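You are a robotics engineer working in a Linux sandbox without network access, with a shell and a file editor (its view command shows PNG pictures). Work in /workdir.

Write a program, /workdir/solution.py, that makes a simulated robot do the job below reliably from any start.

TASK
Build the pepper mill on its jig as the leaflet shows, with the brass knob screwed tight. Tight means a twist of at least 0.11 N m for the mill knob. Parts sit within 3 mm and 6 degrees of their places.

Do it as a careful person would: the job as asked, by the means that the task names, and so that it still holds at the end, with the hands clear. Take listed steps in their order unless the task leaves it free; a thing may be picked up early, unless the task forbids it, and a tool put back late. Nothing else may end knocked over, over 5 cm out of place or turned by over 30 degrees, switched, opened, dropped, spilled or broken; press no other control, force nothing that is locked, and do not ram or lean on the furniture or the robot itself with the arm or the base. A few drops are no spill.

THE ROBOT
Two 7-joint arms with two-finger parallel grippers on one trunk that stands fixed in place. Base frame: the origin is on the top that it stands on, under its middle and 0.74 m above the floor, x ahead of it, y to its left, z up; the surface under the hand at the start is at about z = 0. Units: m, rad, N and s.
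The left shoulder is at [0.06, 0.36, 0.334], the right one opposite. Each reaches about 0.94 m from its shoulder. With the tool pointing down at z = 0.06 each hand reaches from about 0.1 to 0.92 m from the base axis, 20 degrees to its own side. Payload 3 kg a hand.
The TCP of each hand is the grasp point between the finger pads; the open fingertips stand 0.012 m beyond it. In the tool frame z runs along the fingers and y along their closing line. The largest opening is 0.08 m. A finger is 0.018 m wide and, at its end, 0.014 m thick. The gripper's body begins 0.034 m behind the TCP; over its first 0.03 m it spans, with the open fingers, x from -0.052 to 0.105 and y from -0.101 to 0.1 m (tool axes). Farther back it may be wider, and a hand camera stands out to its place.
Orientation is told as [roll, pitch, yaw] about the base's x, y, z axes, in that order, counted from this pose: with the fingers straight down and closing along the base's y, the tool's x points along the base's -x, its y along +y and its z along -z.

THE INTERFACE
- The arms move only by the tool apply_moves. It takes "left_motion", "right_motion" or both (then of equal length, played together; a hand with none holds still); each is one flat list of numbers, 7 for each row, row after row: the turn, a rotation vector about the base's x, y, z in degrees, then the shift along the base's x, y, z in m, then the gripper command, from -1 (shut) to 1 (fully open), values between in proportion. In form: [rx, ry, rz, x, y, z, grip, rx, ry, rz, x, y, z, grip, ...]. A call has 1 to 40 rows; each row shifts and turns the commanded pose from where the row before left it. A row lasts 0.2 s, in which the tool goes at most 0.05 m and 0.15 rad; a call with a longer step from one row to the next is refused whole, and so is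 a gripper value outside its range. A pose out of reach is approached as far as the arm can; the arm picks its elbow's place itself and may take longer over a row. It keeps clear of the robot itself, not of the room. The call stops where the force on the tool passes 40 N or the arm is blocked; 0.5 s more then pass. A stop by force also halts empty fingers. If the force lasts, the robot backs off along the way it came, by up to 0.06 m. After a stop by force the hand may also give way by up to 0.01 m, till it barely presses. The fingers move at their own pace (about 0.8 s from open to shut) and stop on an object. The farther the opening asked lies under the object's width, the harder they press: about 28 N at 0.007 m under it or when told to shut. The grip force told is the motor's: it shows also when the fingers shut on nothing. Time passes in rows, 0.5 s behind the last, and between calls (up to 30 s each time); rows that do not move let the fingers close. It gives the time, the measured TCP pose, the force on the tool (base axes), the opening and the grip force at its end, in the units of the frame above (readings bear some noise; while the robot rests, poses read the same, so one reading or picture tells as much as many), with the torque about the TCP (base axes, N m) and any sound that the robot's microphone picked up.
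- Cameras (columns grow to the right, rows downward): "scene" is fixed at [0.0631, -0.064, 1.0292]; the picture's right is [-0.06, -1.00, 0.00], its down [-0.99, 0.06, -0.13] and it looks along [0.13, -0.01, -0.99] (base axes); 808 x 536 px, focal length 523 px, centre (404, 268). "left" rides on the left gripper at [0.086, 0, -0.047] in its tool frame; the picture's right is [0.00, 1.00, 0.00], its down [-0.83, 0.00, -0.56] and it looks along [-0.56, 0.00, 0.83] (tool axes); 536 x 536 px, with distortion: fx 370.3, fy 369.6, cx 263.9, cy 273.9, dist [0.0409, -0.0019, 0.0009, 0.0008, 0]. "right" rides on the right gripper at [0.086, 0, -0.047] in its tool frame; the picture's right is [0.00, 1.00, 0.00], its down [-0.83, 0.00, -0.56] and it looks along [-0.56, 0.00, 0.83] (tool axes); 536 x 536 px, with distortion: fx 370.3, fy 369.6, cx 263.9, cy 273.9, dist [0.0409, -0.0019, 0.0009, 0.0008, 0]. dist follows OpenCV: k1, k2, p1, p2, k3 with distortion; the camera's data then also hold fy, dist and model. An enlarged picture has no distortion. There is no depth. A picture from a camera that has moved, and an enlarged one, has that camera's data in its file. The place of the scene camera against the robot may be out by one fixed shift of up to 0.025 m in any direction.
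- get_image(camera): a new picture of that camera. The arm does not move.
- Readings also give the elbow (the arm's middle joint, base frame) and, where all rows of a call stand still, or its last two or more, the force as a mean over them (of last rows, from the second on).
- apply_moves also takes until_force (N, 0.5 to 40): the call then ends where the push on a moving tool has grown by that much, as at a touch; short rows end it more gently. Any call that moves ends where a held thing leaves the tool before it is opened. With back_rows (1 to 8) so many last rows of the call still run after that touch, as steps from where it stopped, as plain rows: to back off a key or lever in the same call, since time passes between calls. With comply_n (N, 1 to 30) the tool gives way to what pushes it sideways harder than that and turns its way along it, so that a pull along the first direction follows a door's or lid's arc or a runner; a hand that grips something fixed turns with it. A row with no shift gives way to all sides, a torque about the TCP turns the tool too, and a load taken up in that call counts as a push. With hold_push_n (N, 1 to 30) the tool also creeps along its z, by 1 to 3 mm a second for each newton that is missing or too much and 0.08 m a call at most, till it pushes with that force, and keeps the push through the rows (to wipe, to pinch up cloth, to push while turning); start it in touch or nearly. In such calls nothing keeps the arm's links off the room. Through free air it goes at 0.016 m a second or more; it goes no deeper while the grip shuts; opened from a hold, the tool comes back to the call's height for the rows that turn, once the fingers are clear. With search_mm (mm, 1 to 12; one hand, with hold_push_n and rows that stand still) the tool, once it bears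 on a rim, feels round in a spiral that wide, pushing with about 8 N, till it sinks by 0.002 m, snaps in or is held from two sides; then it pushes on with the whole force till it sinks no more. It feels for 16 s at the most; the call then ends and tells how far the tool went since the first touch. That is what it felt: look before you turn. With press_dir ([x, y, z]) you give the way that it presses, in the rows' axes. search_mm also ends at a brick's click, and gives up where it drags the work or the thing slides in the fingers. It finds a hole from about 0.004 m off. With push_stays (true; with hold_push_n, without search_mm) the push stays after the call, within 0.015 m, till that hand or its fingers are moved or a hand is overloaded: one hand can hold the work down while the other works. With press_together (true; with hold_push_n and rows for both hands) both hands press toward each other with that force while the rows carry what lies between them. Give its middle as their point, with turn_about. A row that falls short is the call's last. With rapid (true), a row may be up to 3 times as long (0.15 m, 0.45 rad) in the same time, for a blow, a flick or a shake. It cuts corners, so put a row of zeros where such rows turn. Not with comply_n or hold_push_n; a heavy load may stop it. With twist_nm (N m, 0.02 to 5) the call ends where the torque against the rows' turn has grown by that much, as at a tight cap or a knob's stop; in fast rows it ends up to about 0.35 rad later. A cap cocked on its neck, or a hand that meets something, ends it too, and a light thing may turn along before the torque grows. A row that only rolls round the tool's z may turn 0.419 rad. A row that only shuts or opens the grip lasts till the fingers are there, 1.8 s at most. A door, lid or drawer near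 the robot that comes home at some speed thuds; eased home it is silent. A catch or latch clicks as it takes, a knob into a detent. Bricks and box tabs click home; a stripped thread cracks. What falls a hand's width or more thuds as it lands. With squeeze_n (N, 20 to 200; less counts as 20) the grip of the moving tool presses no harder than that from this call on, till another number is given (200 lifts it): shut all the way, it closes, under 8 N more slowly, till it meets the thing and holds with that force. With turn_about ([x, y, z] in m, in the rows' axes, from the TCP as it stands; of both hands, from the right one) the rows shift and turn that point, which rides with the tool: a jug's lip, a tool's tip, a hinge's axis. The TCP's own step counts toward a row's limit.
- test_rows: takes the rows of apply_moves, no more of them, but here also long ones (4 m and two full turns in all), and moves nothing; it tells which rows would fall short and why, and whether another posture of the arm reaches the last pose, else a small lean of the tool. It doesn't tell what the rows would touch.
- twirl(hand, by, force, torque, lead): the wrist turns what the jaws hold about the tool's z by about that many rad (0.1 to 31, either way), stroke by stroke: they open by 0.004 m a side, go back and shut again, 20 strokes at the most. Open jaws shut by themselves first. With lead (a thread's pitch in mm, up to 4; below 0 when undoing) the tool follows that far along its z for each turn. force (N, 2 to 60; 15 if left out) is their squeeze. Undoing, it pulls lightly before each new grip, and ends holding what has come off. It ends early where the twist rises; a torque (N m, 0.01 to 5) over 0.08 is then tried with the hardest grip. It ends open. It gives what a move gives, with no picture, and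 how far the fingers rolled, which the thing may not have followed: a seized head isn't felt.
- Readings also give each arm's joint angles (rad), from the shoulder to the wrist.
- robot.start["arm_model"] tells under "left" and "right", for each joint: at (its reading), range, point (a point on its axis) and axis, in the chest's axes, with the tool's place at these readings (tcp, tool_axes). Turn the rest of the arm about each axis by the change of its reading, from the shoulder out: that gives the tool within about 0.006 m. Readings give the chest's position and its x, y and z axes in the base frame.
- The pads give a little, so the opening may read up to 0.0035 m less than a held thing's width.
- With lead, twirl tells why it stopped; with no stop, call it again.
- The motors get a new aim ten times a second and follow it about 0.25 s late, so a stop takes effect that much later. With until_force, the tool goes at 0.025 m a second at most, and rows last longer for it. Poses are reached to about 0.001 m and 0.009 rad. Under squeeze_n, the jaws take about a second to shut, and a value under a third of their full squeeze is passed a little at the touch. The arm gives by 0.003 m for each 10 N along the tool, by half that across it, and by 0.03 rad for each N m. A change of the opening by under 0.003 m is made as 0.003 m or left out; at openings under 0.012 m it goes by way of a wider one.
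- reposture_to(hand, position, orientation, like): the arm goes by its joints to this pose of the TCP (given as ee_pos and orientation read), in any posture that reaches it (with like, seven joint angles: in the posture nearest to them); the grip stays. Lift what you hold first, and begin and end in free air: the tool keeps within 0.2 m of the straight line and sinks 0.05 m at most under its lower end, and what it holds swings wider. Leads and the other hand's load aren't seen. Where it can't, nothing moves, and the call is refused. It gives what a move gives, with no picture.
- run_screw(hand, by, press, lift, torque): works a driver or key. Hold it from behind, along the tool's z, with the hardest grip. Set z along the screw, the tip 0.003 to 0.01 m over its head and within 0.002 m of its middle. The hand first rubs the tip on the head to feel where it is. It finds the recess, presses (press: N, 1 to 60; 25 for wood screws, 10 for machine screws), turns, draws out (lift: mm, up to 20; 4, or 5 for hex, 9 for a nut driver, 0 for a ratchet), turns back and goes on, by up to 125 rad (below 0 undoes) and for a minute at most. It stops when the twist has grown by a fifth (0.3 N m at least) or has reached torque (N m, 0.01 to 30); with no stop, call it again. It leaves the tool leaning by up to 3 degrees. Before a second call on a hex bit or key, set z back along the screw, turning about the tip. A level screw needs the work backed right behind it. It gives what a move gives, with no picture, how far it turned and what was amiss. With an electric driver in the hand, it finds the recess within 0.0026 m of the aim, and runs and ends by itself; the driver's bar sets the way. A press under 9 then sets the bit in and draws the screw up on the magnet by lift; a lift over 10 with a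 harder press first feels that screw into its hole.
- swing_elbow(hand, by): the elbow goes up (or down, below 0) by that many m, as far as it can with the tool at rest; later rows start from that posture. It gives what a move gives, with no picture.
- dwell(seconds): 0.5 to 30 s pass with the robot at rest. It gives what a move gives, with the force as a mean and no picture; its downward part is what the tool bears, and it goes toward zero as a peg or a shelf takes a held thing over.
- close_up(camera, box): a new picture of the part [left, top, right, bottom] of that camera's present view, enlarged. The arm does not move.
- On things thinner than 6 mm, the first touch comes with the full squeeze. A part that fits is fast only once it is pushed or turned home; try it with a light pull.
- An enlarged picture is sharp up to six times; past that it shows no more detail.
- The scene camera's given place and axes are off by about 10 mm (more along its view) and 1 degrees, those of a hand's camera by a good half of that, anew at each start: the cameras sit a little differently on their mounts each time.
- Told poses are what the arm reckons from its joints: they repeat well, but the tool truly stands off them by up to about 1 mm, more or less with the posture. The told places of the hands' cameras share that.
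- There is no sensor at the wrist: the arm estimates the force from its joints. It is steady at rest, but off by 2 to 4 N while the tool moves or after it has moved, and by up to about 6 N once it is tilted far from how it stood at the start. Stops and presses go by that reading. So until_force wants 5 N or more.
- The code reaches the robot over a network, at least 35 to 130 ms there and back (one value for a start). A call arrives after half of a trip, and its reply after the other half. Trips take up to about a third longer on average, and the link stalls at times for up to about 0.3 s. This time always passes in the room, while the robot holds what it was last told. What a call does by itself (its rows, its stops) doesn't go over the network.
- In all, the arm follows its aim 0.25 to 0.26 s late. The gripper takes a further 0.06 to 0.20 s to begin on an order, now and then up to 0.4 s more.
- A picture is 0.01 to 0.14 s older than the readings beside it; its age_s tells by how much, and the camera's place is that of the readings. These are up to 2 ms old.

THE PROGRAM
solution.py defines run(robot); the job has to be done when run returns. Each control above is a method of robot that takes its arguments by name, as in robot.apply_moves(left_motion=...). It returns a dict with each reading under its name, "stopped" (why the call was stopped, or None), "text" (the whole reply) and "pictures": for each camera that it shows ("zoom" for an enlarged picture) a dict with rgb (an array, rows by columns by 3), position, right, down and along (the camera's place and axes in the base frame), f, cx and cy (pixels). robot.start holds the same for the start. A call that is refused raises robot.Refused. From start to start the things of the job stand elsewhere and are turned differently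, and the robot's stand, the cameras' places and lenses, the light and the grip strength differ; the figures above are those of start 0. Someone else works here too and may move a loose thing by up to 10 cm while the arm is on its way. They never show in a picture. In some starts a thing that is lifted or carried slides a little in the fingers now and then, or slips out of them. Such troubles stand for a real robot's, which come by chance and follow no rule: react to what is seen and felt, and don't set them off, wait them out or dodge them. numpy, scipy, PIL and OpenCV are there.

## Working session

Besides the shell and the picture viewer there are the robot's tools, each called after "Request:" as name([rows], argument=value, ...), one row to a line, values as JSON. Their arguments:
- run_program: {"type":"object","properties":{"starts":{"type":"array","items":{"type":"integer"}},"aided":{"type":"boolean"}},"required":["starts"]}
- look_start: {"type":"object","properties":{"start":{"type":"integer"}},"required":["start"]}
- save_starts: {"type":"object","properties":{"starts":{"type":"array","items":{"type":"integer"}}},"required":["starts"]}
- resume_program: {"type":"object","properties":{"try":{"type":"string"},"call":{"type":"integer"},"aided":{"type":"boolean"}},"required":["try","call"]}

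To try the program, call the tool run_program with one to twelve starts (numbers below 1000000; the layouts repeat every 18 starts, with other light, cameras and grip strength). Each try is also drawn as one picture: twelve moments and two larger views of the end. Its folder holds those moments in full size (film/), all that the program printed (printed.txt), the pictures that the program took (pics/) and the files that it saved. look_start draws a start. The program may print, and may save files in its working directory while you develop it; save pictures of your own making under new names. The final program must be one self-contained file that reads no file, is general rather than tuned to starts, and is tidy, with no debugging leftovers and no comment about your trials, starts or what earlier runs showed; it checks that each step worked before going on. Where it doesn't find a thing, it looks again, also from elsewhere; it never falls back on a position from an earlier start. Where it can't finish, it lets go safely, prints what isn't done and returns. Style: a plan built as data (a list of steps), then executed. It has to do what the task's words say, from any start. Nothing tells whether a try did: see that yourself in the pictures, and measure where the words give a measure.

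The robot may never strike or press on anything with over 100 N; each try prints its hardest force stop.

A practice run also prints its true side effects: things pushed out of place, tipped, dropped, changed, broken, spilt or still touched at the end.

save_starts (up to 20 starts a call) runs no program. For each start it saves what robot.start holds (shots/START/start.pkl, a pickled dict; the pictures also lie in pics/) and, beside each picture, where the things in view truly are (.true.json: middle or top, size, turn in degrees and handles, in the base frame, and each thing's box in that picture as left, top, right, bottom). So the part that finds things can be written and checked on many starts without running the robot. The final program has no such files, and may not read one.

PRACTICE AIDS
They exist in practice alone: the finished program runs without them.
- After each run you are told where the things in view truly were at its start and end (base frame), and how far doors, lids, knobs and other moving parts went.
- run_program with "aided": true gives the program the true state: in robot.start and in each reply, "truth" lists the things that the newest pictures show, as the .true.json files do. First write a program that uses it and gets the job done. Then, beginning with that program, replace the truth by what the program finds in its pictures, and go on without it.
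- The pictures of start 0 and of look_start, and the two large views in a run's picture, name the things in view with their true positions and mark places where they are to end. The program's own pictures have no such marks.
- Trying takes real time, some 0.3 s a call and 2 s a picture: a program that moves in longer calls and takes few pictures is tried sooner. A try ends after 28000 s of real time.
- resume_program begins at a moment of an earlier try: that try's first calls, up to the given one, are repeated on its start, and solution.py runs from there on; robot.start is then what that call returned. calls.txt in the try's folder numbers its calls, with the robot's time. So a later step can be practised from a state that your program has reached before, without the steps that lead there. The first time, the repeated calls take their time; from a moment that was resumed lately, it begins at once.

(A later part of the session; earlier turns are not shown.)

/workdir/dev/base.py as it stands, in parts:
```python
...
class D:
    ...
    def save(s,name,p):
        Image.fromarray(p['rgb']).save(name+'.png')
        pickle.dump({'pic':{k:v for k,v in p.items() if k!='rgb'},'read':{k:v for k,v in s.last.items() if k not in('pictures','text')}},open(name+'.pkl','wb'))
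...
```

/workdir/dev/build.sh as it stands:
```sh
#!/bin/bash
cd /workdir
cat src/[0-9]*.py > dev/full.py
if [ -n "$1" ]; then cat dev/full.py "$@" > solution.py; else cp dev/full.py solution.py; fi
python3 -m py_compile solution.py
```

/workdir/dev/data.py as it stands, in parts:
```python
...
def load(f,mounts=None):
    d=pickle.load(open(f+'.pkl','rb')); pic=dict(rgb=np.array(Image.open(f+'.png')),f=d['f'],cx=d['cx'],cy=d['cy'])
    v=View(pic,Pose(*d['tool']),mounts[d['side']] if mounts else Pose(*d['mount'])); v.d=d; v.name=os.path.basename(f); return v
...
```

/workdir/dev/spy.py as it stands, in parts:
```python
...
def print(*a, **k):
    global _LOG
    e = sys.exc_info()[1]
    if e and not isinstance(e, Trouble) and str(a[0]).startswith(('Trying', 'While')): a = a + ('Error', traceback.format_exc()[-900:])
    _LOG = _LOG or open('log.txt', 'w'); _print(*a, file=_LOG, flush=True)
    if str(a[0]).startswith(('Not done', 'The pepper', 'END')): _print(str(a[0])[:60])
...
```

Request:
run_program(starts=[200,201,202,203,204,205,206,207,208,209,210,211])

```text
start 200: the program ran to its end; ended at 944 s after 432 calls; force stops 0; side effects: none; picture: runs/028_start200/film.png
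truly, at the start (base frame, m): mill shaft middle [0.42, 0.16, 0.086], turned -90.0 degrees; grinding cone middle [0.217, 0.141, 0.009], turned 97.0 degrees; grinding ring middle [0.288, -0.332, 0.009], turned 149.0 degrees; spring middle [0.272, 0.102, 0.007], turned -87.0 degrees; guide bush middle [0.267, -0.272, 0.005], turned -159.0 degrees; mill foot middle [0.24, -0.537, 0.03], turned 10.0 degrees; mill body middle [0.244, -0.002, 0.03], turned 47.0 degrees; mill head middle [0.435, -0.207, 0.019], turned 155.0 degrees; drive plate middle [0.592, 0.174, 0.004], turned -168.0 degrees; mill knob middle [0.37, -0.308, 0.01], turned 42.0 degrees; mill leaflet middle [0.596, -0.081, 0.133], turned -90.0 degrees
truly, at the end (base frame, m): mill foot middle [0.34, -0.13, 0.042], turned 7.0 degrees; mill body middle [0.34, -0.13, 0.094], turned 47.0 degrees; mill head middle [0.34, -0.129, 0.136], turned 155.0 degrees; drive plate middle [0.339, -0.129, 0.16], turned 179.0 degrees; mill knob middle [0.34, -0.129, 0.175], turned 51.0 degrees
The pepper mill is built, and its knob is tight.

start 201: the program ran to its end; ended at 845 s after 390 calls; force stops 0; side effects: none; picture: runs/028_start201/film.png
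truly, at the start (base frame, m): mill shaft middle [0.42, 0.26, 0.086], turned -90.0 degrees; grinding cone middle [0.286, 0.18, 0.009], turned 152.0 degrees; grinding ring middle [0.387, -0.309, 0.009], turned 156.0 degrees; spring middle [0.344, 0.15, 0.007], turned -174.0 degrees; guide bush middle [0.237, -0.354, 0.005], turned -39.0 degrees; mill foot middle [0.419, 0.098, 0.03], turned -70.0 degrees; mill body middle [0.497, 0.326, 0.03], turned -142.0 degrees; mill head middle [0.13, -0.038, 0.019], turned -19.0 degrees; drive plate middle [0.159, 0.143, 0.004], turned -96.0 degrees; mill knob middle [0.425, -0.104, 0.01], turned -166.0 degrees; mill leaflet middle [0.621, -0.053, 0.133], turned -89.0 degrees
truly, at the end (base frame, m): mill shaft middle [0.34, -0.03, 0.096], turned -92.0 degrees; mill foot middle [0.34, -0.03, 0.042], turned -67.0 degrees; mill body middle [0.34, -0.029, 0.094], turned -142.0 degrees; mill head middle [0.34, -0.03, 0.136], turned -14.0 degrees; drive plate middle [0.34, -0.03, 0.16], turned -92.0 degrees; mill knob middle [0.34, -0.03, 0.175], turned -163.0 degrees
The pepper mill is built, and its knob is tight.

start 202: the program ran to its end; ended at 1062 s after 481 calls; force stops 0; side effects: none; picture: runs/028_start202/film.png
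truly, at the start (base frame, m): mill shaft middle [0.42, 0.26, 0.086], turned -90.0 degrees; grinding cone middle [0.433, 0.351, 0.009], turned -144.0 degrees; grinding ring middle [0.266, 0.043, 0.009], turned 34.0 degrees; spring middle [0.407, -0.117, 0.007], turned -15.0 degrees; guide bush middle [0.34, -0.2, 0.005], turned -23.0 degrees; mill foot middle [0.18, -0.007, 0.03], turned 90.0 degrees; mill body middle [0.441, 0.154, 0.03], turned -53.0 degrees; mill head middle [0.501, -0.313, 0.019], turned 127.0 degrees; drive plate middle [0.484, 0.289, 0.004], turned 0.0 degrees; mill knob middle [0.287, -0.378, 0.01], turned 67.0 degrees; mill leaflet middle [0.615, -0.041, 0.133], turned -87.0 degrees
truly, at the end (base frame, m): grinding cone middle [0.34, -0.03, 0.039], turned 180.0 degrees; mill foot middle [0.34, -0.03, 0.042], turned 91.0 degrees; mill body middle [0.341, -0.03, 0.094], turned -52.0 degrees; mill head middle [0.34, -0.03, 0.136], turned 127.0 degrees; drive plate middle [0.34, -0.03, 0.16], turned -2.0 degrees; mill knob middle [0.34, -0.03, 0.175], turned 97.0 degrees
Trying to fit the drive plate: the fingers missed the drive plate.
Trying to fit the mill knob: the mill knob slipped out of the fingers.
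The pepper mill is built, and its knob is tight.

start 203: the program ran to its end; ended at 898 s after 430 calls; force stops 0; side effects: none; picture: runs/028_start203/film.png
truly, at the start (base frame, m): mill shaft middle [0.42, 0.31, 0.086], turned -90.0 degrees; grinding cone middle [0.202, -0.095, 0.009], turned -64.0 degrees; grinding ring middle [0.266, -0.281, 0.009], turned 161.0 degrees; spring middle [0.307, 0.246, 0.007], turned -148.0 degrees; guide bush middle [0.59, -0.288, 0.005], turned -74.0 degrees; mill foot middle [0.444, 0.13, 0.03], turned -71.0 degrees; mill body middle [0.328, 0.177, 0.03], turned -17.0 degrees; mill head middle [0.445, -0.113, 0.019], turned -177.0 degrees; drive plate middle [0.281, 0.309, 0.004], turned 108.0 degrees; mill knob middle [0.184, -0.032, 0.01], turned -70.0 degrees; mill leaflet middle [0.629, 0.02, 0.133], turned -90.0 degrees
truly, at the end (base frame, m): mill foot middle [0.339, 0.02, 0.042], turned -73.0 degrees; mill body middle [0.339, 0.02, 0.094], turned -17.0 degrees; mill head middle [0.34, 0.021, 0.136], turned -178.0 degrees; drive plate middle [0.34, 0.021, 0.16], turned 87.0 degrees; mill knob middle [0.34, 0.02, 0.175], turned -65.0 degrees
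Trying to fit the grinding ring: the grinding ring slipped out of the fingers.
The pepper mill is built, and its knob is tight.

start 204: the program ran to its end; ended at 1112 s after 527 calls; force stops 0; side effects: none; picture: runs/028_start204/film.png
truly, at the start (base frame, m): mill shaft middle [0.37, 0.26, 0.086], turned -90.0 degrees; grinding cone middle [0.398, -0.039, 0.009], turned -145.0 degrees; grinding ring middle [0.059, -0.19, 0.009], turned -83.0 degrees; spring middle [0.396, 0.343, 0.007], turned -75.0 degrees; guide bush middle [0.188, 0.027, 0.005], turned -156.0 degrees; mill foot middle [0.308, -0.168, 0.03], turned 131.0 degrees; mill body middle [0.135, 0.154, 0.03], turned 32.0 degrees; mill head middle [0.254, -0.366, 0.019], turned 87.0 degrees; drive plate middle [0.322, 0.178, 0.004], turned -172.0 degrees; mill knob middle [0.147, -0.189, 0.01], turned 16.0 degrees; mill leaflet middle [0.566, -0.044, 0.133], turned -91.0 degrees
truly, at the end (base frame, m): mill foot middle [0.29, -0.03, 0.042], turned 125.0 degrees; mill body middle [0.29, -0.03, 0.094], turned 32.0 degrees; mill head middle [0.29, -0.03, 0.136], turned 88.0 degrees; drive plate middle [0.29, -0.029, 0.16], turned 178.0 degrees; mill knob middle [0.29, -0.029, 0.175], turned 17.0 degrees
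Trying to fit the mill foot: the mill foot is no longer where it was.
The pepper mill is built, and its knob is tight.

start 205: the program ran to its end; ended at 878 s after 397 calls; force stops 0; side effects: none; picture: runs/028_start205/film.png
truly, at the start (base frame, m): mill shaft middle [0.42, 0.21, 0.086], turned -90.0 degrees; grinding cone middle [0.334, 0.045, 0.009], turned -73.0 degrees; grinding ring middle [0.189, -0.157, 0.009], turned -26.0 degrees; spring middle [0.212, 0.186, 0.007], turned -166.0 degrees; guide bush middle [0.126, -0.072, 0.005], turned -112.0 degrees; mill foot middle [0.357, -0.503, 0.03], turned 49.0 degrees; mill body middle [0.314, 0.174, 0.03], turned -24.0 degrees; mill head middle [0.196, -0.258, 0.019], turned -144.0 degrees; drive plate middle [0.229, 0.085, 0.004], turned -6.0 degrees; mill knob middle [0.413, -0.183, 0.01], turned -6.0 degrees; mill leaflet middle [0.616, -0.055, 0.133], turned -86.0 degrees
truly, at the end (base frame, m): mill shaft middle [0.34, -0.08, 0.096], turned -90.0 degrees; mill foot middle [0.34, -0.08, 0.042], turned 43.0 degrees; mill body middle [0.34, -0.08, 0.094], turned -24.0 degrees; mill head middle [0.34, -0.08, 0.136], turned -143.0 degrees; drive plate middle [0.34, -0.08, 0.16], turned -2.0 degrees; mill knob middle [0.34, -0.08, 0.175], turned 0.0 degrees
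The pepper mill is built, and its knob is tight.

start 206: the program ran to its end; ended at 884 s after 406 calls; force stops 0; side effects: none; picture: runs/028_start206/film.png
truly, at the start (base frame, m): mill shaft middle [0.42, 0.31, 0.086], turned -90.0 degrees; grinding cone middle [0.157, 0.086, 0.009], turned 80.0 degrees; grinding ring middle [0.421, -0.326, 0.009], turned -48.0 degrees; spring middle [0.233, -0.073, 0.007], turned 75.0 degrees; guide bush middle [0.188, 0.028, 0.005], turned 30.0 degrees; mill foot middle [0.552, -0.218, 0.03], turned 5.0 degrees; mill body middle [0.244, -0.145, 0.03], turned -57.0 degrees; mill head middle [0.446, -0.187, 0.019], turned -71.0 degrees; drive plate middle [0.099, 0.169, 0.004], turned 76.0 degrees; mill knob middle [0.352, -0.12, 0.01], turned 58.0 degrees; mill leaflet middle [0.587, 0.124, 0.133], turned -98.0 degrees
truly, at the end (base frame, m): mill foot middle [0.34, 0.02, 0.042], turned 5.0 degrees; mill body middle [0.34, 0.02, 0.094], turned -57.0 degrees; mill head middle [0.34, 0.02, 0.136], turned -71.0 degrees; drive plate middle [0.34, 0.02, 0.16], turned 88.0 degrees; mill knob middle [0.34, 0.02, 0.175], turned 60.0 degrees
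Trying to fit the mill head: the mill head is no longer where it was.
The pepper mill is built, and its knob is tight.

start 207: the program ran to its end; ended at 883 s after 402 calls; force stops 0; side effects: none; picture: runs/028_start207/film.png
truly, at the start (base frame, m): mill shaft middle [0.42, 0.21, 0.086], turned -90.0 degrees; grinding cone middle [0.459, 0.023, 0.009], turned 145.0 degrees; grinding ring middle [0.126, -0.168, 0.009], turned 72.0 degrees; spring middle [0.459, 0.118, 0.007], turned 46.0 degrees; guide bush middle [0.236, -0.17, 0.005], turned 146.0 degrees; mill foot middle [0.382, -0.317, 0.03], turned 75.0 degrees; mill body middle [0.209, 0.046, 0.03], turned -70.0 degrees; mill head middle [0.352, -0.48, 0.019], turned 34.0 degrees; drive plate middle [0.314, 0.069, 0.004], turned -37.0 degrees; mill knob middle [0.275, -0.299, 0.01], turned -36.0 degrees; mill leaflet middle [0.622, -0.027, 0.133], turned -89.0 degrees
truly, at the end (base frame, m): grinding cone middle [0.34, -0.08, 0.039], turned -179.0 degrees; spring middle [0.34, -0.08, 0.055], turned 14.0 degrees; mill foot middle [0.34, -0.08, 0.042], turned 74.0 degrees; mill body middle [0.34, -0.08, 0.094], turned -70.0 degrees; mill head middle [0.34, -0.08, 0.136], turned 34.0 degrees; drive plate middle [0.34, -0.08, 0.16], turned -2.0 degrees; mill knob middle [0.34, -0.08, 0.175], turned -33.0 degrees
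The pepper mill is built, and its knob is tight.

start 208: the program ran to its end; ended at 1128 s after 541 calls; force stops 0; side effects: none; picture: runs/028_start208/film.png
truly, at the start (base frame, m): mill shaft middle [0.42, 0.11, 0.086], turned -90.0 degrees; grinding cone middle [0.165, 0.188, 0.009], turned -121.0 degrees; grinding ring middle [0.357, -0.339, 0.009], turned -148.0 degrees; spring middle [0.206, -0.193, 0.007], turned 1.0 degrees; guide bush middle [0.226, -0.153, 0.005], turned 68.0 degrees; mill foot middle [0.354, -0.025, 0.03], turned 93.0 degrees; mill body middle [0.464, -0.265, 0.03], turned 135.0 degrees; mill head middle [0.368, -0.536, 0.019], turned 120.0 degrees; drive plate middle [0.352, 0.181, 0.004], turned 161.0 degrees; mill leaflet middle [0.629, -0.18, 0.133], turned -90.0 degrees
truly, at the end (base frame, m): mill foot middle [0.34, -0.18, 0.042], turned 93.0 degrees; mill body middle [0.34, -0.18, 0.094], turned -165.0 degrees; mill head middle [0.341, -0.18, 0.136], turned -137.0 degrees; drive plate middle [0.341, -0.18, 0.16], turned 179.0 degrees; mill knob middle [0.341, -0.18, 0.175], turned 148.0 degrees
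Trying to fit the mill head: the mill head slipped out of the fingers.
Trying to fit the mill head: the mill head slipped out of the fingers.
The pepper mill is built, and its knob is tight.

start 209: the program ran to its end; ended at 1102 s after 522 calls; force stops 0; side effects: none; picture: runs/028_start209/film.png
truly, at the start (base frame, m): mill shaft middle [0.42, 0.31, 0.086], turned -90.0 degrees; grinding cone middle [0.339, 0.134, 0.009], turned -171.0 degrees; grinding ring middle [0.437, -0.127, 0.009], turned -130.0 degrees; guide bush middle [0.126, -0.141, 0.005], turned -132.0 degrees; mill foot middle [0.464, -0.334, 0.03], turned 30.0 degrees; mill body middle [0.491, 0.276, 0.03], turned 130.0 degrees; mill head middle [0.285, -0.14, 0.019], turned 143.0 degrees; drive plate middle [0.418, 0.163, 0.004], turned -159.0 degrees; mill knob middle [0.451, -0.02, 0.01], turned -27.0 degrees; mill leaflet middle [0.623, -0.014, 0.133], turned -89.0 degrees
truly, at the end (base frame, m): mill foot middle [0.34, 0.02, 0.042], turned 67.0 degrees; mill body middle [0.34, 0.02, 0.094], turned 130.0 degrees; mill head middle [0.34, 0.02, 0.136], turned 143.0 degrees; drive plate middle [0.34, 0.02, 0.16], turned 177.0 degrees; mill knob middle [0.34, 0.02, 0.175], turned 4.0 degrees
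Trying to fit the guide bush: the fingers missed the guide bush.
Trying to fit the mill foot: the mill foot slipped out of the fingers.
Trying to fit the mill head: the mill head is no longer where it was.
Trying to fit the mill head: the mill head is no longer where it was.
The pepper mill is built, and its knob is tight.

start 210: the program ran to its end; ended at 1070 s after 525 calls; force stops 0; side effects: none; picture: runs/028_start210/film.png
truly, at the start (base frame, m): mill shaft middle [0.37, 0.36, 0.086], turned -90.0 degrees; grinding cone middle [0.304, 0.363, 0.009], turned -150.0 degrees; grinding ring middle [0.137, 0.076, 0.009], turned 98.0 degrees; spring middle [0.557, 0.329, 0.007], turned -93.0 degrees; guide bush middle [0.42, 0.17, 0.005], turned 138.0 degrees; mill foot middle [0.247, -0.256, 0.03], turned 130.0 degrees; mill body middle [0.263, 0.206, 0.03], turned -36.0 degrees; mill head middle [0.425, -0.009, 0.019], turned -81.0 degrees; drive plate middle [0.161, 0.159, 0.004], turned 86.0 degrees; mill knob middle [0.07, -0.145, 0.01], turned 43.0 degrees; mill leaflet middle [0.571, 0.077, 0.133], turned -90.0 degrees
truly, at the end (base frame, m): mill shaft middle [0.29, 0.07, 0.096], turned -90.0 degrees; grinding cone middle [0.29, 0.07, 0.039], turned 179.0 degrees; spring middle [0.29, 0.07, 0.055], turned -104.0 degrees; mill foot middle [0.29, 0.07, 0.042], turned 132.0 degrees; mill body middle [0.29, 0.07, 0.094], turned -18.0 degrees; mill head middle [0.289, 0.07, 0.136], turned -78.0 degrees; drive plate middle [0.289, 0.07, 0.16], turned 89.0 degrees; mill knob middle [0.29, 0.07, 0.175], turned 73.0 degrees
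Trying to fit the mill body: the mill body slipped out of the fingers.
Trying to fit the mill head: the mill head is no longer where it was.
The pepper mill is built, and its knob is tight.

start 211: the program ran to its end; ended at 950 s after 427 calls; force stops 0; side effects: none; picture: runs/028_start211/film.png
truly, at the start (base frame, m): mill shaft middle [0.42, 0.41, 0.086], turned -90.0 degrees; grinding cone middle [0.444, 0.065, 0.009], turned -173.0 degrees; grinding ring middle [0.396, -0.007, 0.009], turned 176.0 degrees; spring middle [0.266, 0.243, 0.007], turned 64.0 degrees; guide bush middle [0.13, -0.213, 0.005], turned -159.0 degrees; mill foot middle [0.188, 0.126, 0.03], turned 162.0 degrees; mill body middle [0.39, 0.26, 0.03], turned -44.0 degrees; mill head middle [0.51, -0.209, 0.019], turned -172.0 degrees; drive plate middle [0.307, 0.27, 0.004], turned 5.0 degrees; mill knob middle [0.25, 0.049, 0.01], turned 164.0 degrees; mill leaflet middle [0.607, 0.21, 0.133], turned -97.0 degrees
truly, at the end (base frame, m): mill shaft middle [0.34, 0.12, 0.096], turned 180.0 degrees; mill foot middle [0.34, 0.12, 0.042], turned 162.0 degrees; mill body middle [0.34, 0.12, 0.094], turned -45.0 degrees; mill head middle [0.34, 0.12, 0.136], turned -172.0 degrees; drive plate middle [0.339, 0.12, 0.16], turned 0.0 degrees; mill knob middle [0.339, 0.12, 0.175], turned 170.0 degrees
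The pepper mill is built, and its knob is tight.
```

```bash
cd /workdir; cmp solution.py dev/full.py && echo clean; ls runs/028_start202 runs/028_start202/pics | head -30; grep -n "" runs/028_start202/calls.txt | sed -n 1,5p | cut -c1-250
```

```text
clean
runs/028_start202:
calls.txt
film
film.png
pics
printed.txt
solution.py

runs/028_start202/pics:
000_left.json
000_left.png
000_right.json
000_right.png
000_scene.json
000_scene.png
015_zoom.json
015_zoom.png
016_zoom.json
016_zoom.png
017_zoom.json
017_zoom.png
018_zoom.json
018_zoom.png
019_zoom.json
019_zoom.png
025_zoom.json
025_zoom.png
028_zoom.json
028_zoom.png
030_zoom.json
1:1 1.4 s apply_moves
2:2 2.8 s apply_moves
3:3 4.3 s apply_moves
4:4 6.1 s apply_moves
5:5 7.6 s reposture_to
```

View /workdir/runs/028_start202/film.png

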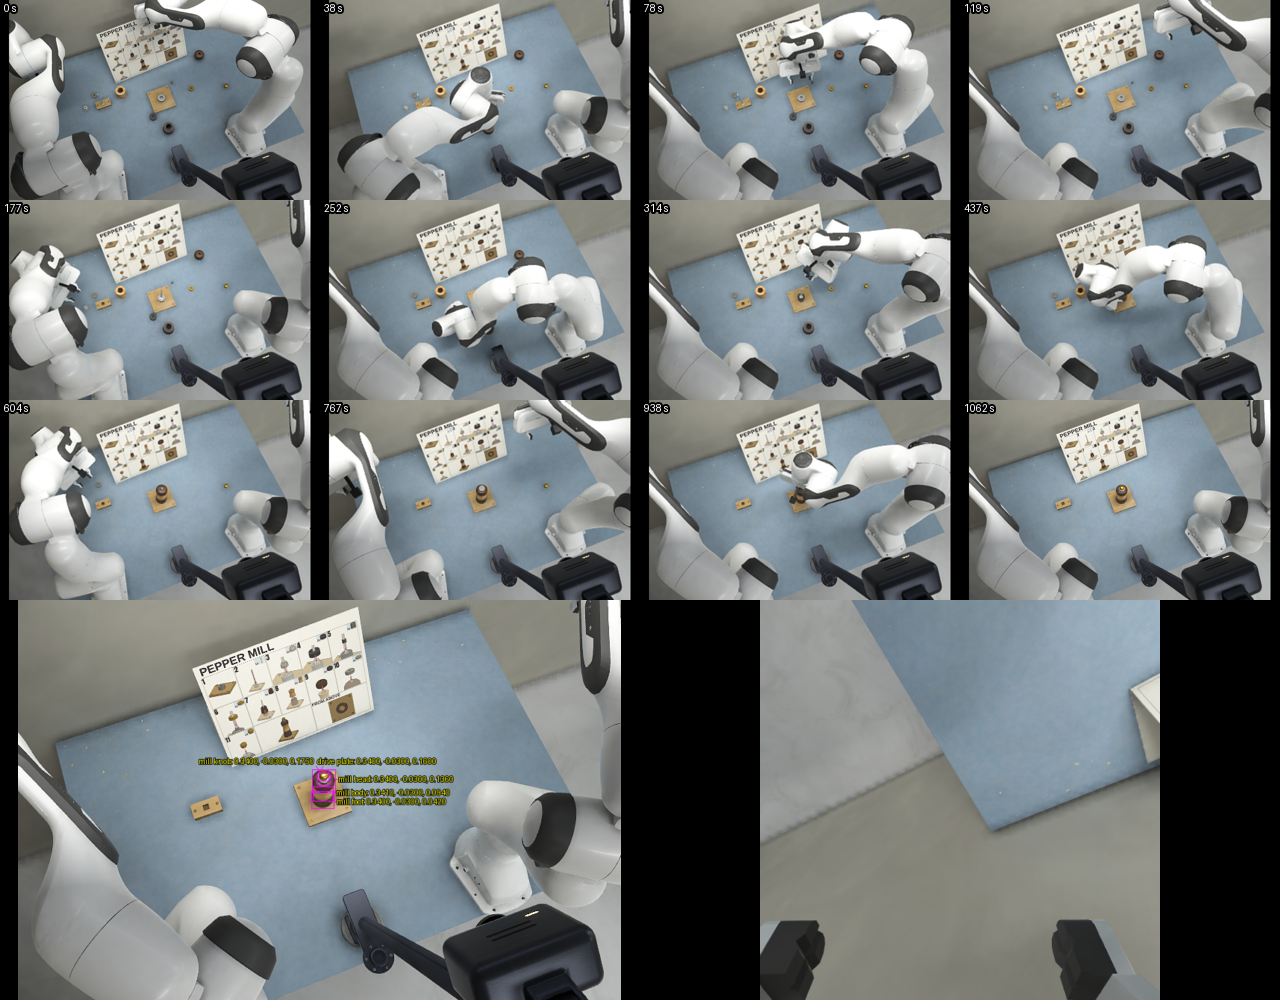

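```bash
cd /workdir; cat runs/028_start202/printed.txt; cat runs/028_start209/printed.txt; python3 - <<'E'
import json,glob,os,numpy as np
for run,pt in(('028_start202',(0.484,0.289)),('028_start209',(0.126,-0.141))):
    print(run)
    for f in sorted(glob.glob(f'/workdir/runs/{run}/pics/*_zoom.json')):
        d=json.load(open(f)); p=np.array(d['position']); a=np.array(d['along'])
        hit=p+a*(0.005-p[2])/a[2]
        if p[2]<0.3 and np.hypot(*(p[:2]-pt))<0.16: print('  ',os.path.basename(f),p.round(3),round(d['f']),hit.round(3))
E
cat dev/spy.py | head -80
```

```text
Trying to fit the drive plate: the fingers missed the drive plate.
Trying to fit the mill knob: the mill knob slipped out of the fingers.
The pepper mill is built, and its knob is tight.
Trying to fit the guide bush: the fingers missed the guide bush.
Trying to fit the mill foot: the mill foot slipped out of the fingers.
Trying to fit the mill head: the mill head is no longer where it was.
Trying to fit the mill head: the mill head is no longer where it was.
The pepper mill is built, and its knob is tight.
028_start202
   096_zoom.json [0.42  0.174 0.254] 520 [0.418 0.344 0.005]
   131_zoom.json [0.412 0.33  0.175] 1701 [0.395 0.313 0.005]
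   132_zoom.json [0.412 0.33  0.175] 377 [0.395 0.313 0.005]
   297_zoom.json [0.464 0.178 0.209] 878 [0.482 0.198 0.005]
   298_zoom.json [0.464 0.178 0.209] 377 [0.482 0.198 0.005]
   363_zoom.json [0.458 0.273 0.174] 1687 [0.436 0.262 0.005]
   364_zoom.json [0.458 0.273 0.174] 377 [0.437 0.262 0.005]
   393_zoom.json [0.534 0.351 0.086] 1275 [0.534 0.206 0.005]
   403_zoom.json [0.517 0.227 0.174] 1687 [0.506 0.207 0.005]
028_start209
   048_zoom.json [ 0.184 -0.047  0.275] 2202 [0.347 0.036 0.005]
   153_zoom.json [ 0.223 -0.02   0.232] 2226 [0.368 0.034 0.005]
   223_zoom.json [ 0.223 -0.019  0.248] 2206 [0.376 0.038 0.005]
   232_zoom.json [ 0.097 -0.157  0.175] 2010 [ 0.077 -0.169  0.005]
   233_zoom.json [ 0.097 -0.157  0.175] 377 [ 0.077 -0.169  0.005]
   262_zoom.json [ 0.057 -0.098  0.174] 2012 [ 0.035 -0.091  0.005]
   284_zoom.json [ 0.223 -0.02   0.26 ] 2202 [0.385 0.041 0.005]
   412_zoom.json [ 0.221 -0.02   0.288] 1306 [0.4   0.049 0.005]
   467_zoom.json [ 0.252 -0.141  0.179] 940 [ 0.228 -0.141  0.005]


import pickle, time, sys, traceback
from PIL import Image
np.set_printoptions(precision=4, suppress=True, linewidth=200)
_print = print; _LOG = None
def print(*a, **k):
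    global _LOG
    e = sys.exc_info()[1]
    if e and not isinstance(e, Trouble) and str(a[0]).startswith(('Trying', 'While')): a = a + ('Error', traceback.format_exc()[-900:])
    _LOG = _LOG or open('log.txt', 'w'); _print(*a, file=_LOG, flush=True)
    if str(a[0]).startswith(('Not done', 'The pepper', 'END')): _print(str(a[0])[:60])
class Spy:
    """dev: keeps the truth, logs stops and sounds"""
    def __init__(s, robot):
        s._r, s.start, s.Refused, s.truth, s.t, s.n, s.fresh = robot, robot.start, robot.Refused, {}, 0, 0, {}
        s.watch = False; s._note('start', robot.start)
    def _note(s, name, r):
        s.t = r.get('t', s.t)
        if 'truth' in r and r.get('pictures'):
            T = r['truth']; T = T if isinstance(T, list) else T['things']
            s.fresh = {t['name']: t for t in T}
            for k, t in s.fresh.items():
                o = s.truth.get(k)
                if o and s.watch and (norm(np.subtract(o['centre'], t['centre'])) > .01 or abs(o['tilt'] - t['tilt']) > 10): print(f'   [{s.n}] TRUTH {k} {t["centre"]} tilt {t["tilt"]} yaw {t["yaw"]}')
            s.truth.update(s.fresh)
        if r.get('stopped'):
            side = 'left' if '(left' in r['stopped'] or s.hand == 'left' else 'right'
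            print(f'   [{s.n}] STOP', r['stopped'].split(';')[0].replace('the force on the tool changed by as much as was asked', 'touch'), r.get(side + '_wrist_force'), r.get(side + '_ee_pos'))
        if name == 'test_rows' and 'every row' not in r['text']: print(f'   [{s.n}] TEST', r['text'][:200].replace('\n', ' '))
        if r.get('heard'): print(f'   [{s.n}] HEARD', r['heard'])
        if name in ('twirl', 'run_screw'): print(f'   [{s.n}]', [l for l in r['text'].split('\n') if l.split('_')[0] not in ('left', 'right') and 'chest' not in l and 'head pan' not in l])
        s.last = r
        return r
    def __getattr__(s, name):
        def call(**k):
            s.n += 1; s.hand = k.get('hand')
            return s._note(name, getattr(s._r, name)(**k))
        return call
SPY = None
def caller(k=2): return sys._getframe(k).f_code.co_name
_look = Arm.look
def look(self, point=None, reach=0.0):
    v = _look(self, point, reach); r = self.robot
    v.name = name = f'v{r.n:04d}_{caller()}'.replace('<', '').replace('>', '')
    Image.fromarray(v.rgb).save(name + '.png', compress_level=1)
    m = self.mount
    pickle.dump(dict(side=self.side, f=v.f, cx=v.centre[0], cy=v.centre[1], tool=(v.tool.p, v.tool.R), mount=(m.p, m.R), told=(self.told_mount.p, self.told_mount.R),
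                     truth=r.fresh, gap=self.gap, q=self.q, point=point, reach=reach, other=self.other.q, held=self.holding and (self.holding.name, self.held.p, self.held.R),
                     places={k.name: (p.p, p.R) for k, p in JOB.bench.places.items()}, built=[p.name for p in JOB.bench.built],
                     leaflet=JOB.bench.leaflet and (JOB.bench.leaflet.p, JOB.bench.leaflet.R)), open(name + '.pkl', 'wb'))
    return v
Arm.look = look
def versus(thing, pose):
    t = SPY.fresh.get(thing.name)
    if not t: return ''
    return f'err {((thing.middle(pose) - t["centre"]) * 1000).round(1)} tilt {np.degrees(pose.tilt):.0f}/{t["tilt"]}' + (f' dyaw {np.degrees(wrap(pose.yaw - np.radians(t["yaw"]), QUARTER)):.0f}' if thing.keyed else '')
_locate = locate
def locate(view, thing, guess, *a, **k):
    pose, s = _locate(view, thing, guess, *a, **k); c = caller()
    if c in ('<listcomp>', '<genexpr>'): c = caller(3)
    if c not in ('identify', 'calibrate'):
        if s > .45 or c != 'find_below' or not thing.keyed or is_lying(pose): print(f'  {view.name} {thing.name} sup {s:.2f} d {((thing.middle(pose) - thing.middle(guess)) * 1000).round(1)}', versus(thing, pose))
        with open(view.name + '.fit', 'ab') as f: pickle.dump((thing.name, pose.p, pose.R, s, guess.p, guess.R), f)
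    return pose, s
_inspect = Job.inspect
def inspect(self, arm, part, raised=0.0):
    r = _inspect(self, arm, part, raised); print('  inspect', part.name, r and ((r.p - self.bench.seat(part, arm.jig).p) * 1000).round(1)); return r
Job.inspect = inspect
_identify = identify
def identify(sight, blob, things, fallen, depth=0.0):
    t0 = time.process_time(); s, thing, pose = _identify(sight, blob, things, fallen, depth)
    print(f'  {sight.view.name} blob {blob.point(0)[:2].round(3)} {blob.length * 1000:.0f}{"c" * bool(blob.cut)} ->', thing and f'{thing.name} {s:.2f} {versus(thing, pose)}', f'{time.process_time() - t0:.0f}s')
    if thing:
        with open(sight.view.name + '.fit', 'ab') as f: pickle.dump((thing.name, pose.p, pose.R, s, pose.p, pose.R), f)
    return s, thing, pose
def leanof(P): return np.degrees(np.arcsin(P.R[2, 0]))
def tell(w, a): return a and f'{a.side} cost {w.cost:.2f} at {w.grip.p.round(3)} lean {leanof(w.grip):.0f}->{leanof(w.end):.0f} yaw {np.degrees(heading(np.cross(w.grip.R[:, 1], UP))):.0f}->{np.degrees(heading(np.cross(w.end.R[:, 1], UP))):.0f} end {w.end.p.round(3)}'
_route = Job.choose_route
def choose_route(self, part):
```

```bash
cd /workdir; python3 - <<'E'
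from PIL import Image, ImageDraw
L=[('028_start202',n) for n in(363,364,393,403)]+[('028_start209',n) for n in(232,233,262)]
W=Image.new('RGB',(4*330,2*330))
for i,(r,n) in enumerate(L):
    im=Image.open(f'runs/{r}/pics/{n:03d}_zoom.png').convert('RGB').resize((330,330)); ImageDraw.Draw(im).text((4,4),f'{r} {n}',fill='yellow'); W.paste(im,(i%4*330,i//4*330))
W.save('/tmp/m.png')
E
sed -n 360,410p runs/028_start202/calls.txt | tr '\n' ';'; echo; sed -n 228,266p runs/028_start209/calls.txt | tr '\n' ';'
```

```text
360 677.9 s apply_moves;361 679.7 s apply_moves;362 682.1 s apply_moves;363 682.2 s close_up;364 684.4 s close_up;365 686.7 s apply_moves;366 690.2 s apply_moves;367 691.4 s apply_moves;368 692.6 s apply_moves;369 694.6 s apply_moves;370 696.0 s apply_moves;371 697.5 s reposture_to;372 699.0 s reposture_to;373 701.0 s apply_moves;374 701.1 s close_up;375 704.8 s apply_moves;376 704.9 s close_up;377 707.4 s apply_moves;378 719.9 s reposture_to;379 721.9 s reposture_to;380 723.6 s reposture_to;381 723.8 s close_up;382 724.1 s test_rows;383 726.1 s apply_moves;384 727.8 s apply_moves;385 727.9 s close_up;386 728.3 s close_up;387 729.5 s apply_moves;388 733.7 s apply_moves;389 735.2 s apply_moves;390 737.0 s apply_moves;391 738.2 s apply_moves;392 740.2 s apply_moves;393 743.0 s apply_moves;394 744.9 s apply_moves;395 746.4 s reposture_to;396 748.1 s reposture_to;397 749.8 s reposture_to;398 750.0 s close_up;399 750.1 s close_up;400 750.4 s close_up;401 751.1 s close_up;402 753.1 s close_up;403 766.8 s reposture_to;404 768.4 s reposture_to;405 770.2 s reposture_to;406 770.3 s test_rows;407 772.4 s apply_moves;408 774.0 s apply_moves;409 774.1 s close_up;410 775.7 s apply_moves;
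228 398.1 s apply_moves;229 400.2 s apply_moves;230 402.0 s apply_moves;231 402.1 s close_up;232 405.2 s close_up;233 407.7 s apply_moves;234 411.1 s apply_moves;235 417.5 s apply_moves;236 418.6 s apply_moves;237 420.4 s apply_moves;238 422.4 s apply_moves;239 423.8 s apply_moves;240 425.5 s reposture_to;241 427.5 s apply_moves;242 427.6 s close_up;243 431.1 s apply_moves;244 431.1 s close_up;245 433.4 s apply_moves;246 438.1 s reposture_to;247 440.0 s reposture_to;248 441.9 s reposture_to;249 441.9 s close_up;250 442.3 s test_rows;251 444.1 s apply_moves;252 445.6 s apply_moves;253 445.7 s close_up;254 446.1 s close_up;255 447.3 s apply_moves;256 451.5 s apply_moves;257 452.9 s apply_moves;258 456.2 s apply_moves;259 457.8 s apply_moves;260 458.8 s apply_moves;261 461.1 s apply_moves;262 462.9 s apply_moves;263 464.6 s reposture_to;264 466.2 s reposture_to;265 467.7 s reposture_to;266 467.7 s close_up;
```

View /tmp/m.png

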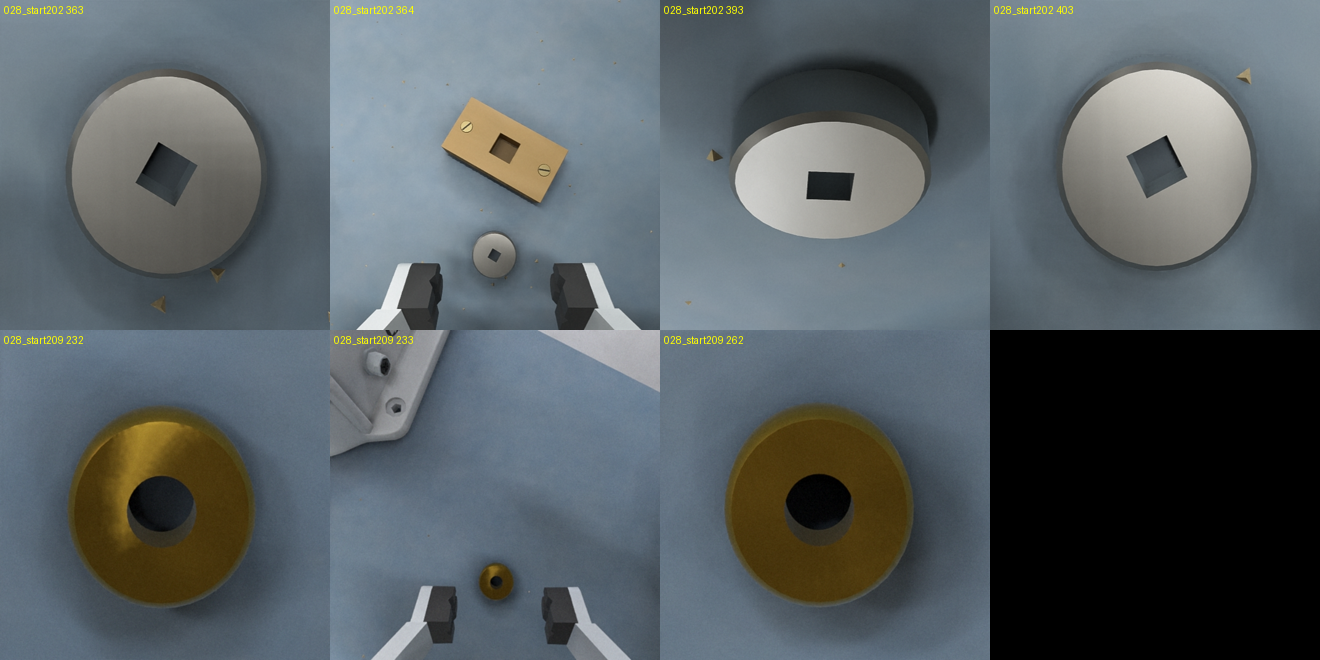

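```bash
cd /workdir; python3 - <<'E'
import json,glob,os,numpy as np
from PIL import Image
for run,lo,hi in(('028_start202',360,420),('028_start209',228,275)):
    print(run)
    for f in sorted(glob.glob(f'/workdir/runs/{run}/pics/*_zoom.json')):
        n=int(os.path.basename(f)[:3])
        if not lo<=n<=hi: continue
        d=json.load(open(f)); p=np.array(d['position']); w,h=Image.open(f[:-4]+'png').size
        a=np.array(d['along'])+np.array(d['right'])*(w/2-d['cx'])/d['f']+np.array(d['down'])*(h/2-d['cy'])/d['f']
        hit=p+a*(0.005-p[2])/a[2]
        print('  ',n,p.round(3),round(d['f']),hit.round(3))
E
```

```text
028_start202
   363 [0.458 0.273 0.174] 1687 [0.488 0.293 0.005]
   364 [0.458 0.273 0.174] 377 [0.433 0.262 0.005]
   377 [0.283 0.251 0.599] 377 [0.367 0.254 0.005]
   378 [ 0.282 -0.251  0.599] 377 [ 0.364 -0.244  0.005]
   379 [0.283 0.251 0.599] 2220 [0.532 0.253 0.005]
   380 [0.283 0.251 0.599] 2249 [0.584 0.43  0.005]
   381 [0.283 0.251 0.599] 2255 [0.61  0.482 0.005]
   382 [0.283 0.251 0.599] 2230 [0.424 0.305 0.005]
   383 [ 0.282 -0.251  0.599] 2232 [ 0.285 -0.391  0.005]
   393 [0.534 0.351 0.086] 1275 [0.534 0.251 0.005]
   403 [0.517 0.227 0.174] 1687 [0.535 0.259 0.005]
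   411 [ 0.352 -0.009  0.299] 1114 [0.389 0.072 0.005]
   412 [ 0.352 -0.008  0.299] 1871 [ 0.329 -0.048  0.005]
028_start209
   232 [ 0.097 -0.157  0.175] 2010 [ 0.126 -0.138  0.005]
   233 [ 0.097 -0.157  0.175] 377 [ 0.074 -0.169  0.005]
   247 [0.282 0.25  0.599] 377 [0.368 0.257 0.005]
   248 [ 0.282 -0.25   0.599] 377 [ 0.368 -0.243  0.005]
   249 [0.282 0.25  0.599] 2232 [0.505 0.287 0.005]
   250 [0.282 0.25  0.599] 2249 [ 0.29  -0.092  0.005]
   251 [0.282 0.25  0.599] 2268 [ 0.102 -0.072  0.005]
   252 [0.282 0.25  0.599] 2228 [0.421 0.173 0.005]
   253 [0.282 0.25  0.599] 2237 [ 0.454 -0.008  0.005]
   254 [ 0.282 -0.25   0.599] 2235 [ 0.465 -0.324  0.005]
   262 [ 0.057 -0.098  0.174] 2012 [ 0.092 -0.102  0.005]
   270 [0.362 0.014 0.3  ] 1385 [ 0.454 -0.002  0.005]
   271 [0.362 0.014 0.3  ] 2110 [0.328 0.031 0.005]
```

```bash
cd /workdir; cp solution.py /tmp/solution_028.py; dev/build.sh dev/spy.py; sed -n 80,140p dev/spy.py
```

```text
def choose_route(self, part):
    w, a, m = _route(self, part); print('  route', m, tell(w, a)); return w, a, m
Job.choose_route = choose_route
_carry = carry_out
def carry_out(job, step):
    global JOB; JOB = job
    print(f'== {step.words} t={SPY.t:.0f} call {SPY.n}'); ok = _carry(job, step)
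    if step.action == 'calibrate':
        a = job.arms[step.arguments[0]]; print('  mount', ((a.mount.p - a.told_mount.p) * 1000).round(1), np.degrees(turn_between(a.told_mount.R, a.mount.R)).round(2), 'jig', a.jig and (a.jig.p * 1000).round(1), a.jig and round(np.degrees(a.jig.yaw), 2))
    return ok
_over = Job.look_over_table
def look_over_table(self, *a, **k):
    SPY.watch = True; print(f'  survey t={SPY.t:.0f}')
    try: return _over(self, *a, **k)
    finally: SPY.watch = False
Job.look_over_table = look_over_table
_run = run
def run(robot):
    global SPY; SPY = Spy(robot); _run(SPY); print(f'END t={SPY.t:.0f} calls {SPY.n}')
```

Request:
run_program(starts=[202,209], aided=true)

```text
start 202: the program ran to its end; ended at 998 s after 455 calls; force stops 0; side effects: none; picture: runs/029_start202/film.png
truly, at the start (base frame, m): mill shaft middle [0.42, 0.26, 0.086], turned -90.0 degrees; grinding cone middle [0.433, 0.351, 0.009], turned -144.0 degrees; grinding ring middle [0.266, 0.043, 0.009], turned 34.0 degrees; spring middle [0.407, -0.117, 0.007], turned -15.0 degrees; guide bush middle [0.34, -0.2, 0.005], turned -23.0 degrees; mill foot middle [0.18, -0.007, 0.03], turned 90.0 degrees; mill body middle [0.441, 0.154, 0.03], turned -53.0 degrees; mill head middle [0.501, -0.313, 0.019], turned 127.0 degrees; drive plate middle [0.484, 0.289, 0.004], turned 0.0 degrees; mill knob middle [0.287, -0.378, 0.01], turned 67.0 degrees; mill leaflet middle [0.615, -0.041, 0.133], turned -87.0 degrees
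truly, at the end (base frame, m): grinding cone middle [0.34, -0.03, 0.039], turned -178.0 degrees; mill foot middle [0.339, -0.03, 0.042], turned 89.0 degrees; mill body middle [0.339, -0.03, 0.094], turned -52.0 degrees; mill head middle [0.339, -0.03, 0.136], turned 128.0 degrees; drive plate middle [0.339, -0.03, 0.16], turned -1.0 degrees; mill knob middle [0.339, -0.03, 0.175], turned 74.0 degrees
The pepper mill is built, and its knob is tight.
END t=998 calls 455

start 209: the program ran to its end; ended at 971 s after 444 calls; force stops 0; side effects: none; picture: runs/029_start209/film.png
truly, at the start (base frame, m): mill shaft middle [0.42, 0.31, 0.086], turned -90.0 degrees; grinding cone middle [0.339, 0.134, 0.009], turned -171.0 degrees; grinding ring middle [0.437, -0.127, 0.009], turned -130.0 degrees; guide bush middle [0.126, -0.141, 0.005], turned -132.0 degrees; mill foot middle [0.464, -0.334, 0.03], turned 30.0 degrees; mill body middle [0.491, 0.276, 0.03], turned 130.0 degrees; mill head middle [0.285, -0.14, 0.019], turned 143.0 degrees; drive plate middle [0.418, 0.163, 0.004], turned -159.0 degrees; mill knob middle [0.451, -0.02, 0.01], turned -27.0 degrees; mill leaflet middle [0.623, -0.014, 0.133], turned -89.0 degrees
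truly, at the end (base frame, m): mill foot middle [0.34, 0.02, 0.042], turned 29.0 degrees; mill body middle [0.34, 0.02, 0.094], turned 130.0 degrees; mill head middle [0.34, 0.02, 0.136], turned 143.0 degrees; drive plate middle [0.34, 0.02, 0.16], turned 178.0 degrees; mill knob middle [0.34, 0.02, 0.175], turned 10.0 degrees
The pepper mill is built, and its knob is tight.
END t=971 calls 444
```

```bash
cd /workdir; dev/build.sh; cmp solution.py /tmp/solution_028.py && echo "clean build restored"; grep -n "Trying\|HEARD\|TRUTH" runs/029_start202/log.txt runs/029_start209/log.txt | cut -c1-200; echo; sed -n '/== fit the drive plate/,/== fit the mill knob/p' runs/029_start202/log.txt | cut -c1-170 | head -50; echo; sed -n '/== fit the guide bush/,/== fit the mill foot/p' runs/029_start209/log.txt | cut -c1-170 | head -50
```

```text
clean build restored
runs/029_start202/log.txt:72:Trying to fit the spring: the spring is no longer where it was.
runs/029_start202/log.txt:74:   [176] TRUTH spring [0.479, -0.141, 0.007] tilt 0 yaw -15.0
runs/029_start202/log.txt:162:   [395] TRUTH mill knob [0.419, -0.331, 0.01] tilt 0 yaw 66.0
runs/029_start209/log.txt:55:Trying to fit the grinding ring: the grinding ring slipped out of the fingers.
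runs/029_start209/log.txt:92:Trying to fit the guide bush: the guide bush slipped out of the fingers.

== fit the drive plate t=625 call 339
  route True left cost 0.07 at [0.485 0.289 0.017] lean 42->42 yaw 30->27 end [ 0.341 -0.029  0.172]
  v0347_find_below drive plate sup 0.73 d [-0.2  1.3  0. ] err [0.8 1.1 0.3] tilt 0/0 dyaw -1
  v0347_find_below drive plate sup 0.65 d [-0.3  1.2  0. ] err [0.8 1.  0.3] tilt 0/0 dyaw 9
  v0347_find_below drive plate sup 0.60 d [-0.3  1.2  0. ] err [0.8 1.  0.3] tilt 0/0 dyaw 32
  v0347_find_below drive plate sup 0.60 d [-0.3  1.2  0. ] err [0.8 1.  0.3] tilt 0/0 dyaw -41
  v0347_find_below drive plate sup 0.62 d [-0.3  1.2  0. ] err [0.8 1.  0.3] tilt 0/0 dyaw -18
  v0347_find_below drive plate sup 0.72 d [-0.3  1.3  0. ] err [0.8 1.1 0.3] tilt 0/0 dyaw -3
  v0355_find_in_hand drive plate sup 0.74 d [-0.2  0.6  0. ] err [0.6 0.6 0.6] tilt 2/2 dyaw -1
  v0355_find_in_hand drive plate sup 0.74 d [-0.2  0.6  0.1] err [0.6 0.6 0.6] tilt 2/2 dyaw -1
  v0355_find_in_hand drive plate sup 0.75 d [-0.2  0.6  0.1] err [0.6 0.6 0.7] tilt 2/2 dyaw -1
  v0355_find_in_hand drive plate sup 0.75 d [-0.2  0.6  0.1] err [0.6 0.6 0.7] tilt 2/2 dyaw -1
  v0356_find_entry mill shaft sup 0.55 d [ 0.3  0.1 -0. ] err [0.9 0.7 0.3] tilt 1/0 dyaw -0
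  v0356_find_entry mill shaft sup 0.55 d [ 0.3  0.1 -0. ] err [0.9 0.7 0.3] tilt 0/0 dyaw -0
  v0365_inspect drive plate sup 0.77 d [-0.2 -1.4  0. ] err [ 0.4  0.2 -0.3] tilt 0/0 dyaw -0
  v0367_inspect drive plate sup 0.74 d [-0.8 -0.9  0. ] err [-0.2  0.7 -0.3] tilt 0/0 dyaw -0
  inspect drive plate [-0.5 -1.   0.2]
== fit the mill knob t=678 call 368

== fit the guide bush t=415 call 214
  route True left cost 0.03 at [ 0.126 -0.141  0.017] lean 42->42 yaw 30->30 end [0.34  0.019 0.086]
  v0221_find_below guide bush sup 0.72 d [-0.3 -0.8  0. ] err [-0.  -0.7 -0.3] tilt 0/0
   [226] STOP stopped in row 14 (left hand): the held thing left the tool [-3.3, -0.2, 1.9] [0.1256, -0.1416, 0.081]
Trying to fit the guide bush: the guide bush slipped out of the fingers.
  survey t=442
  v0237_scan blob [0.505 0.28 ] 77 -> mill body 1.67 err [0.4 0.1 0. ] tilt 0/0 0s
  v0238_scan blob [ 0.285 -0.147] 72 -> mill head 1.53 err [-0.6  0.1  0.3] tilt 0/0 0s
  v0239_scan blob [ 0.128 -0.142] 35 -> guide bush 1.55 err [-0.5  0.5 -0.3] tilt 0/0 2s
  v0240_scan blob [0.418 0.163] 35 -> drive plate 1.40 err [-0.8  0.1  0.3] tilt 0/0 dyaw 2 1s
  v0241_scan blob [ 0.454 -0.025] 33 -> mill knob 1.44 err [-0.4  0.1  0.3] tilt 0/0 0s
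  v0242_scan blob [ 0.285 -0.12 ] 54c -> None 0s
  v0243_scan blob [ 0.47  -0.338] 74 -> mill foot 1.55 err [-0.7 -0.3  0. ] tilt 0/0 0s
  route True right cost 0.06 at [ 0.13  -0.139  0.017] lean 42->42 yaw 30->30 end [0.339 0.02  0.086]
  v0250_find_below guide bush sup 0.75 d [-0.5 -0.9  0. ] err [-1.  -0.4 -0.3] tilt 0/0
  v0250_find_below guide bush sup 0.60 d [-0.4 -0.9  0. ] err [-0.9 -0.4 -0.2] tilt 180/0
  v0257_find_in_hand guide bush sup 0.76 d [-0.3  0.3  0.1] err [-1.3  0.2  0.1] tilt 1/0
  v0257_find_in_hand guide bush sup 0.76 d [-0.3  0.3  0.1] err [-1.3  0.2  0.1] tilt 1/0
  v0257_find_in_hand guide bush sup 0.76 d [-0.3  0.3  0.1] err [-1.3  0.2  0.1] tilt 1/0
  v0257_find_in_hand guide bush sup 0.77 d [-0.3  0.3  0.1] err [-1.3  0.2  0.1] tilt 1/0
  v0258_find_entry mill shaft sup 0.63 d [-0.2 -0.1 -0. ] err [-1.1  0.   0.3] tilt 0/0 dyaw 1
  v0258_find_entry mill shaft sup 0.60 d [-0.7 -0.2 -0. ] err [-1.7 -0.1  0.3] tilt 0/0 dyaw 1
  v0268_inspect guide bush sup 0.62 d [-1.1 -1.   0. ] err [-1.   0.1 -0.3] tilt 0/0
  v0270_inspect guide bush sup 0.60 d [-1.  -1.1  0. ] err [-1.  -0.  -0.3] tilt 0/0
  inspect guide bush [-1.  -1.  -0.2]
== fit the mill foot t=513 call 271
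```

```bash
cd /workdir; cat > solution.py <<'E'
def run(robot):
    s = robot.start
    print({k: s[k] for k in s if k.endswith(("ee_pos", "finger_gap"))})
    seen = {}
    for cam in ("scene", "left", "right"):
        T = robot.get_image(camera=cam)["truth"]
        for t in (T if isinstance(T, list) else T["things"]):
            seen[t["name"]] = t["centre"], t["tilt"]
    print({k: v for k, v in seen.items() if "bush" in k or "plate" in k})
E
```

```text
(no output)
```

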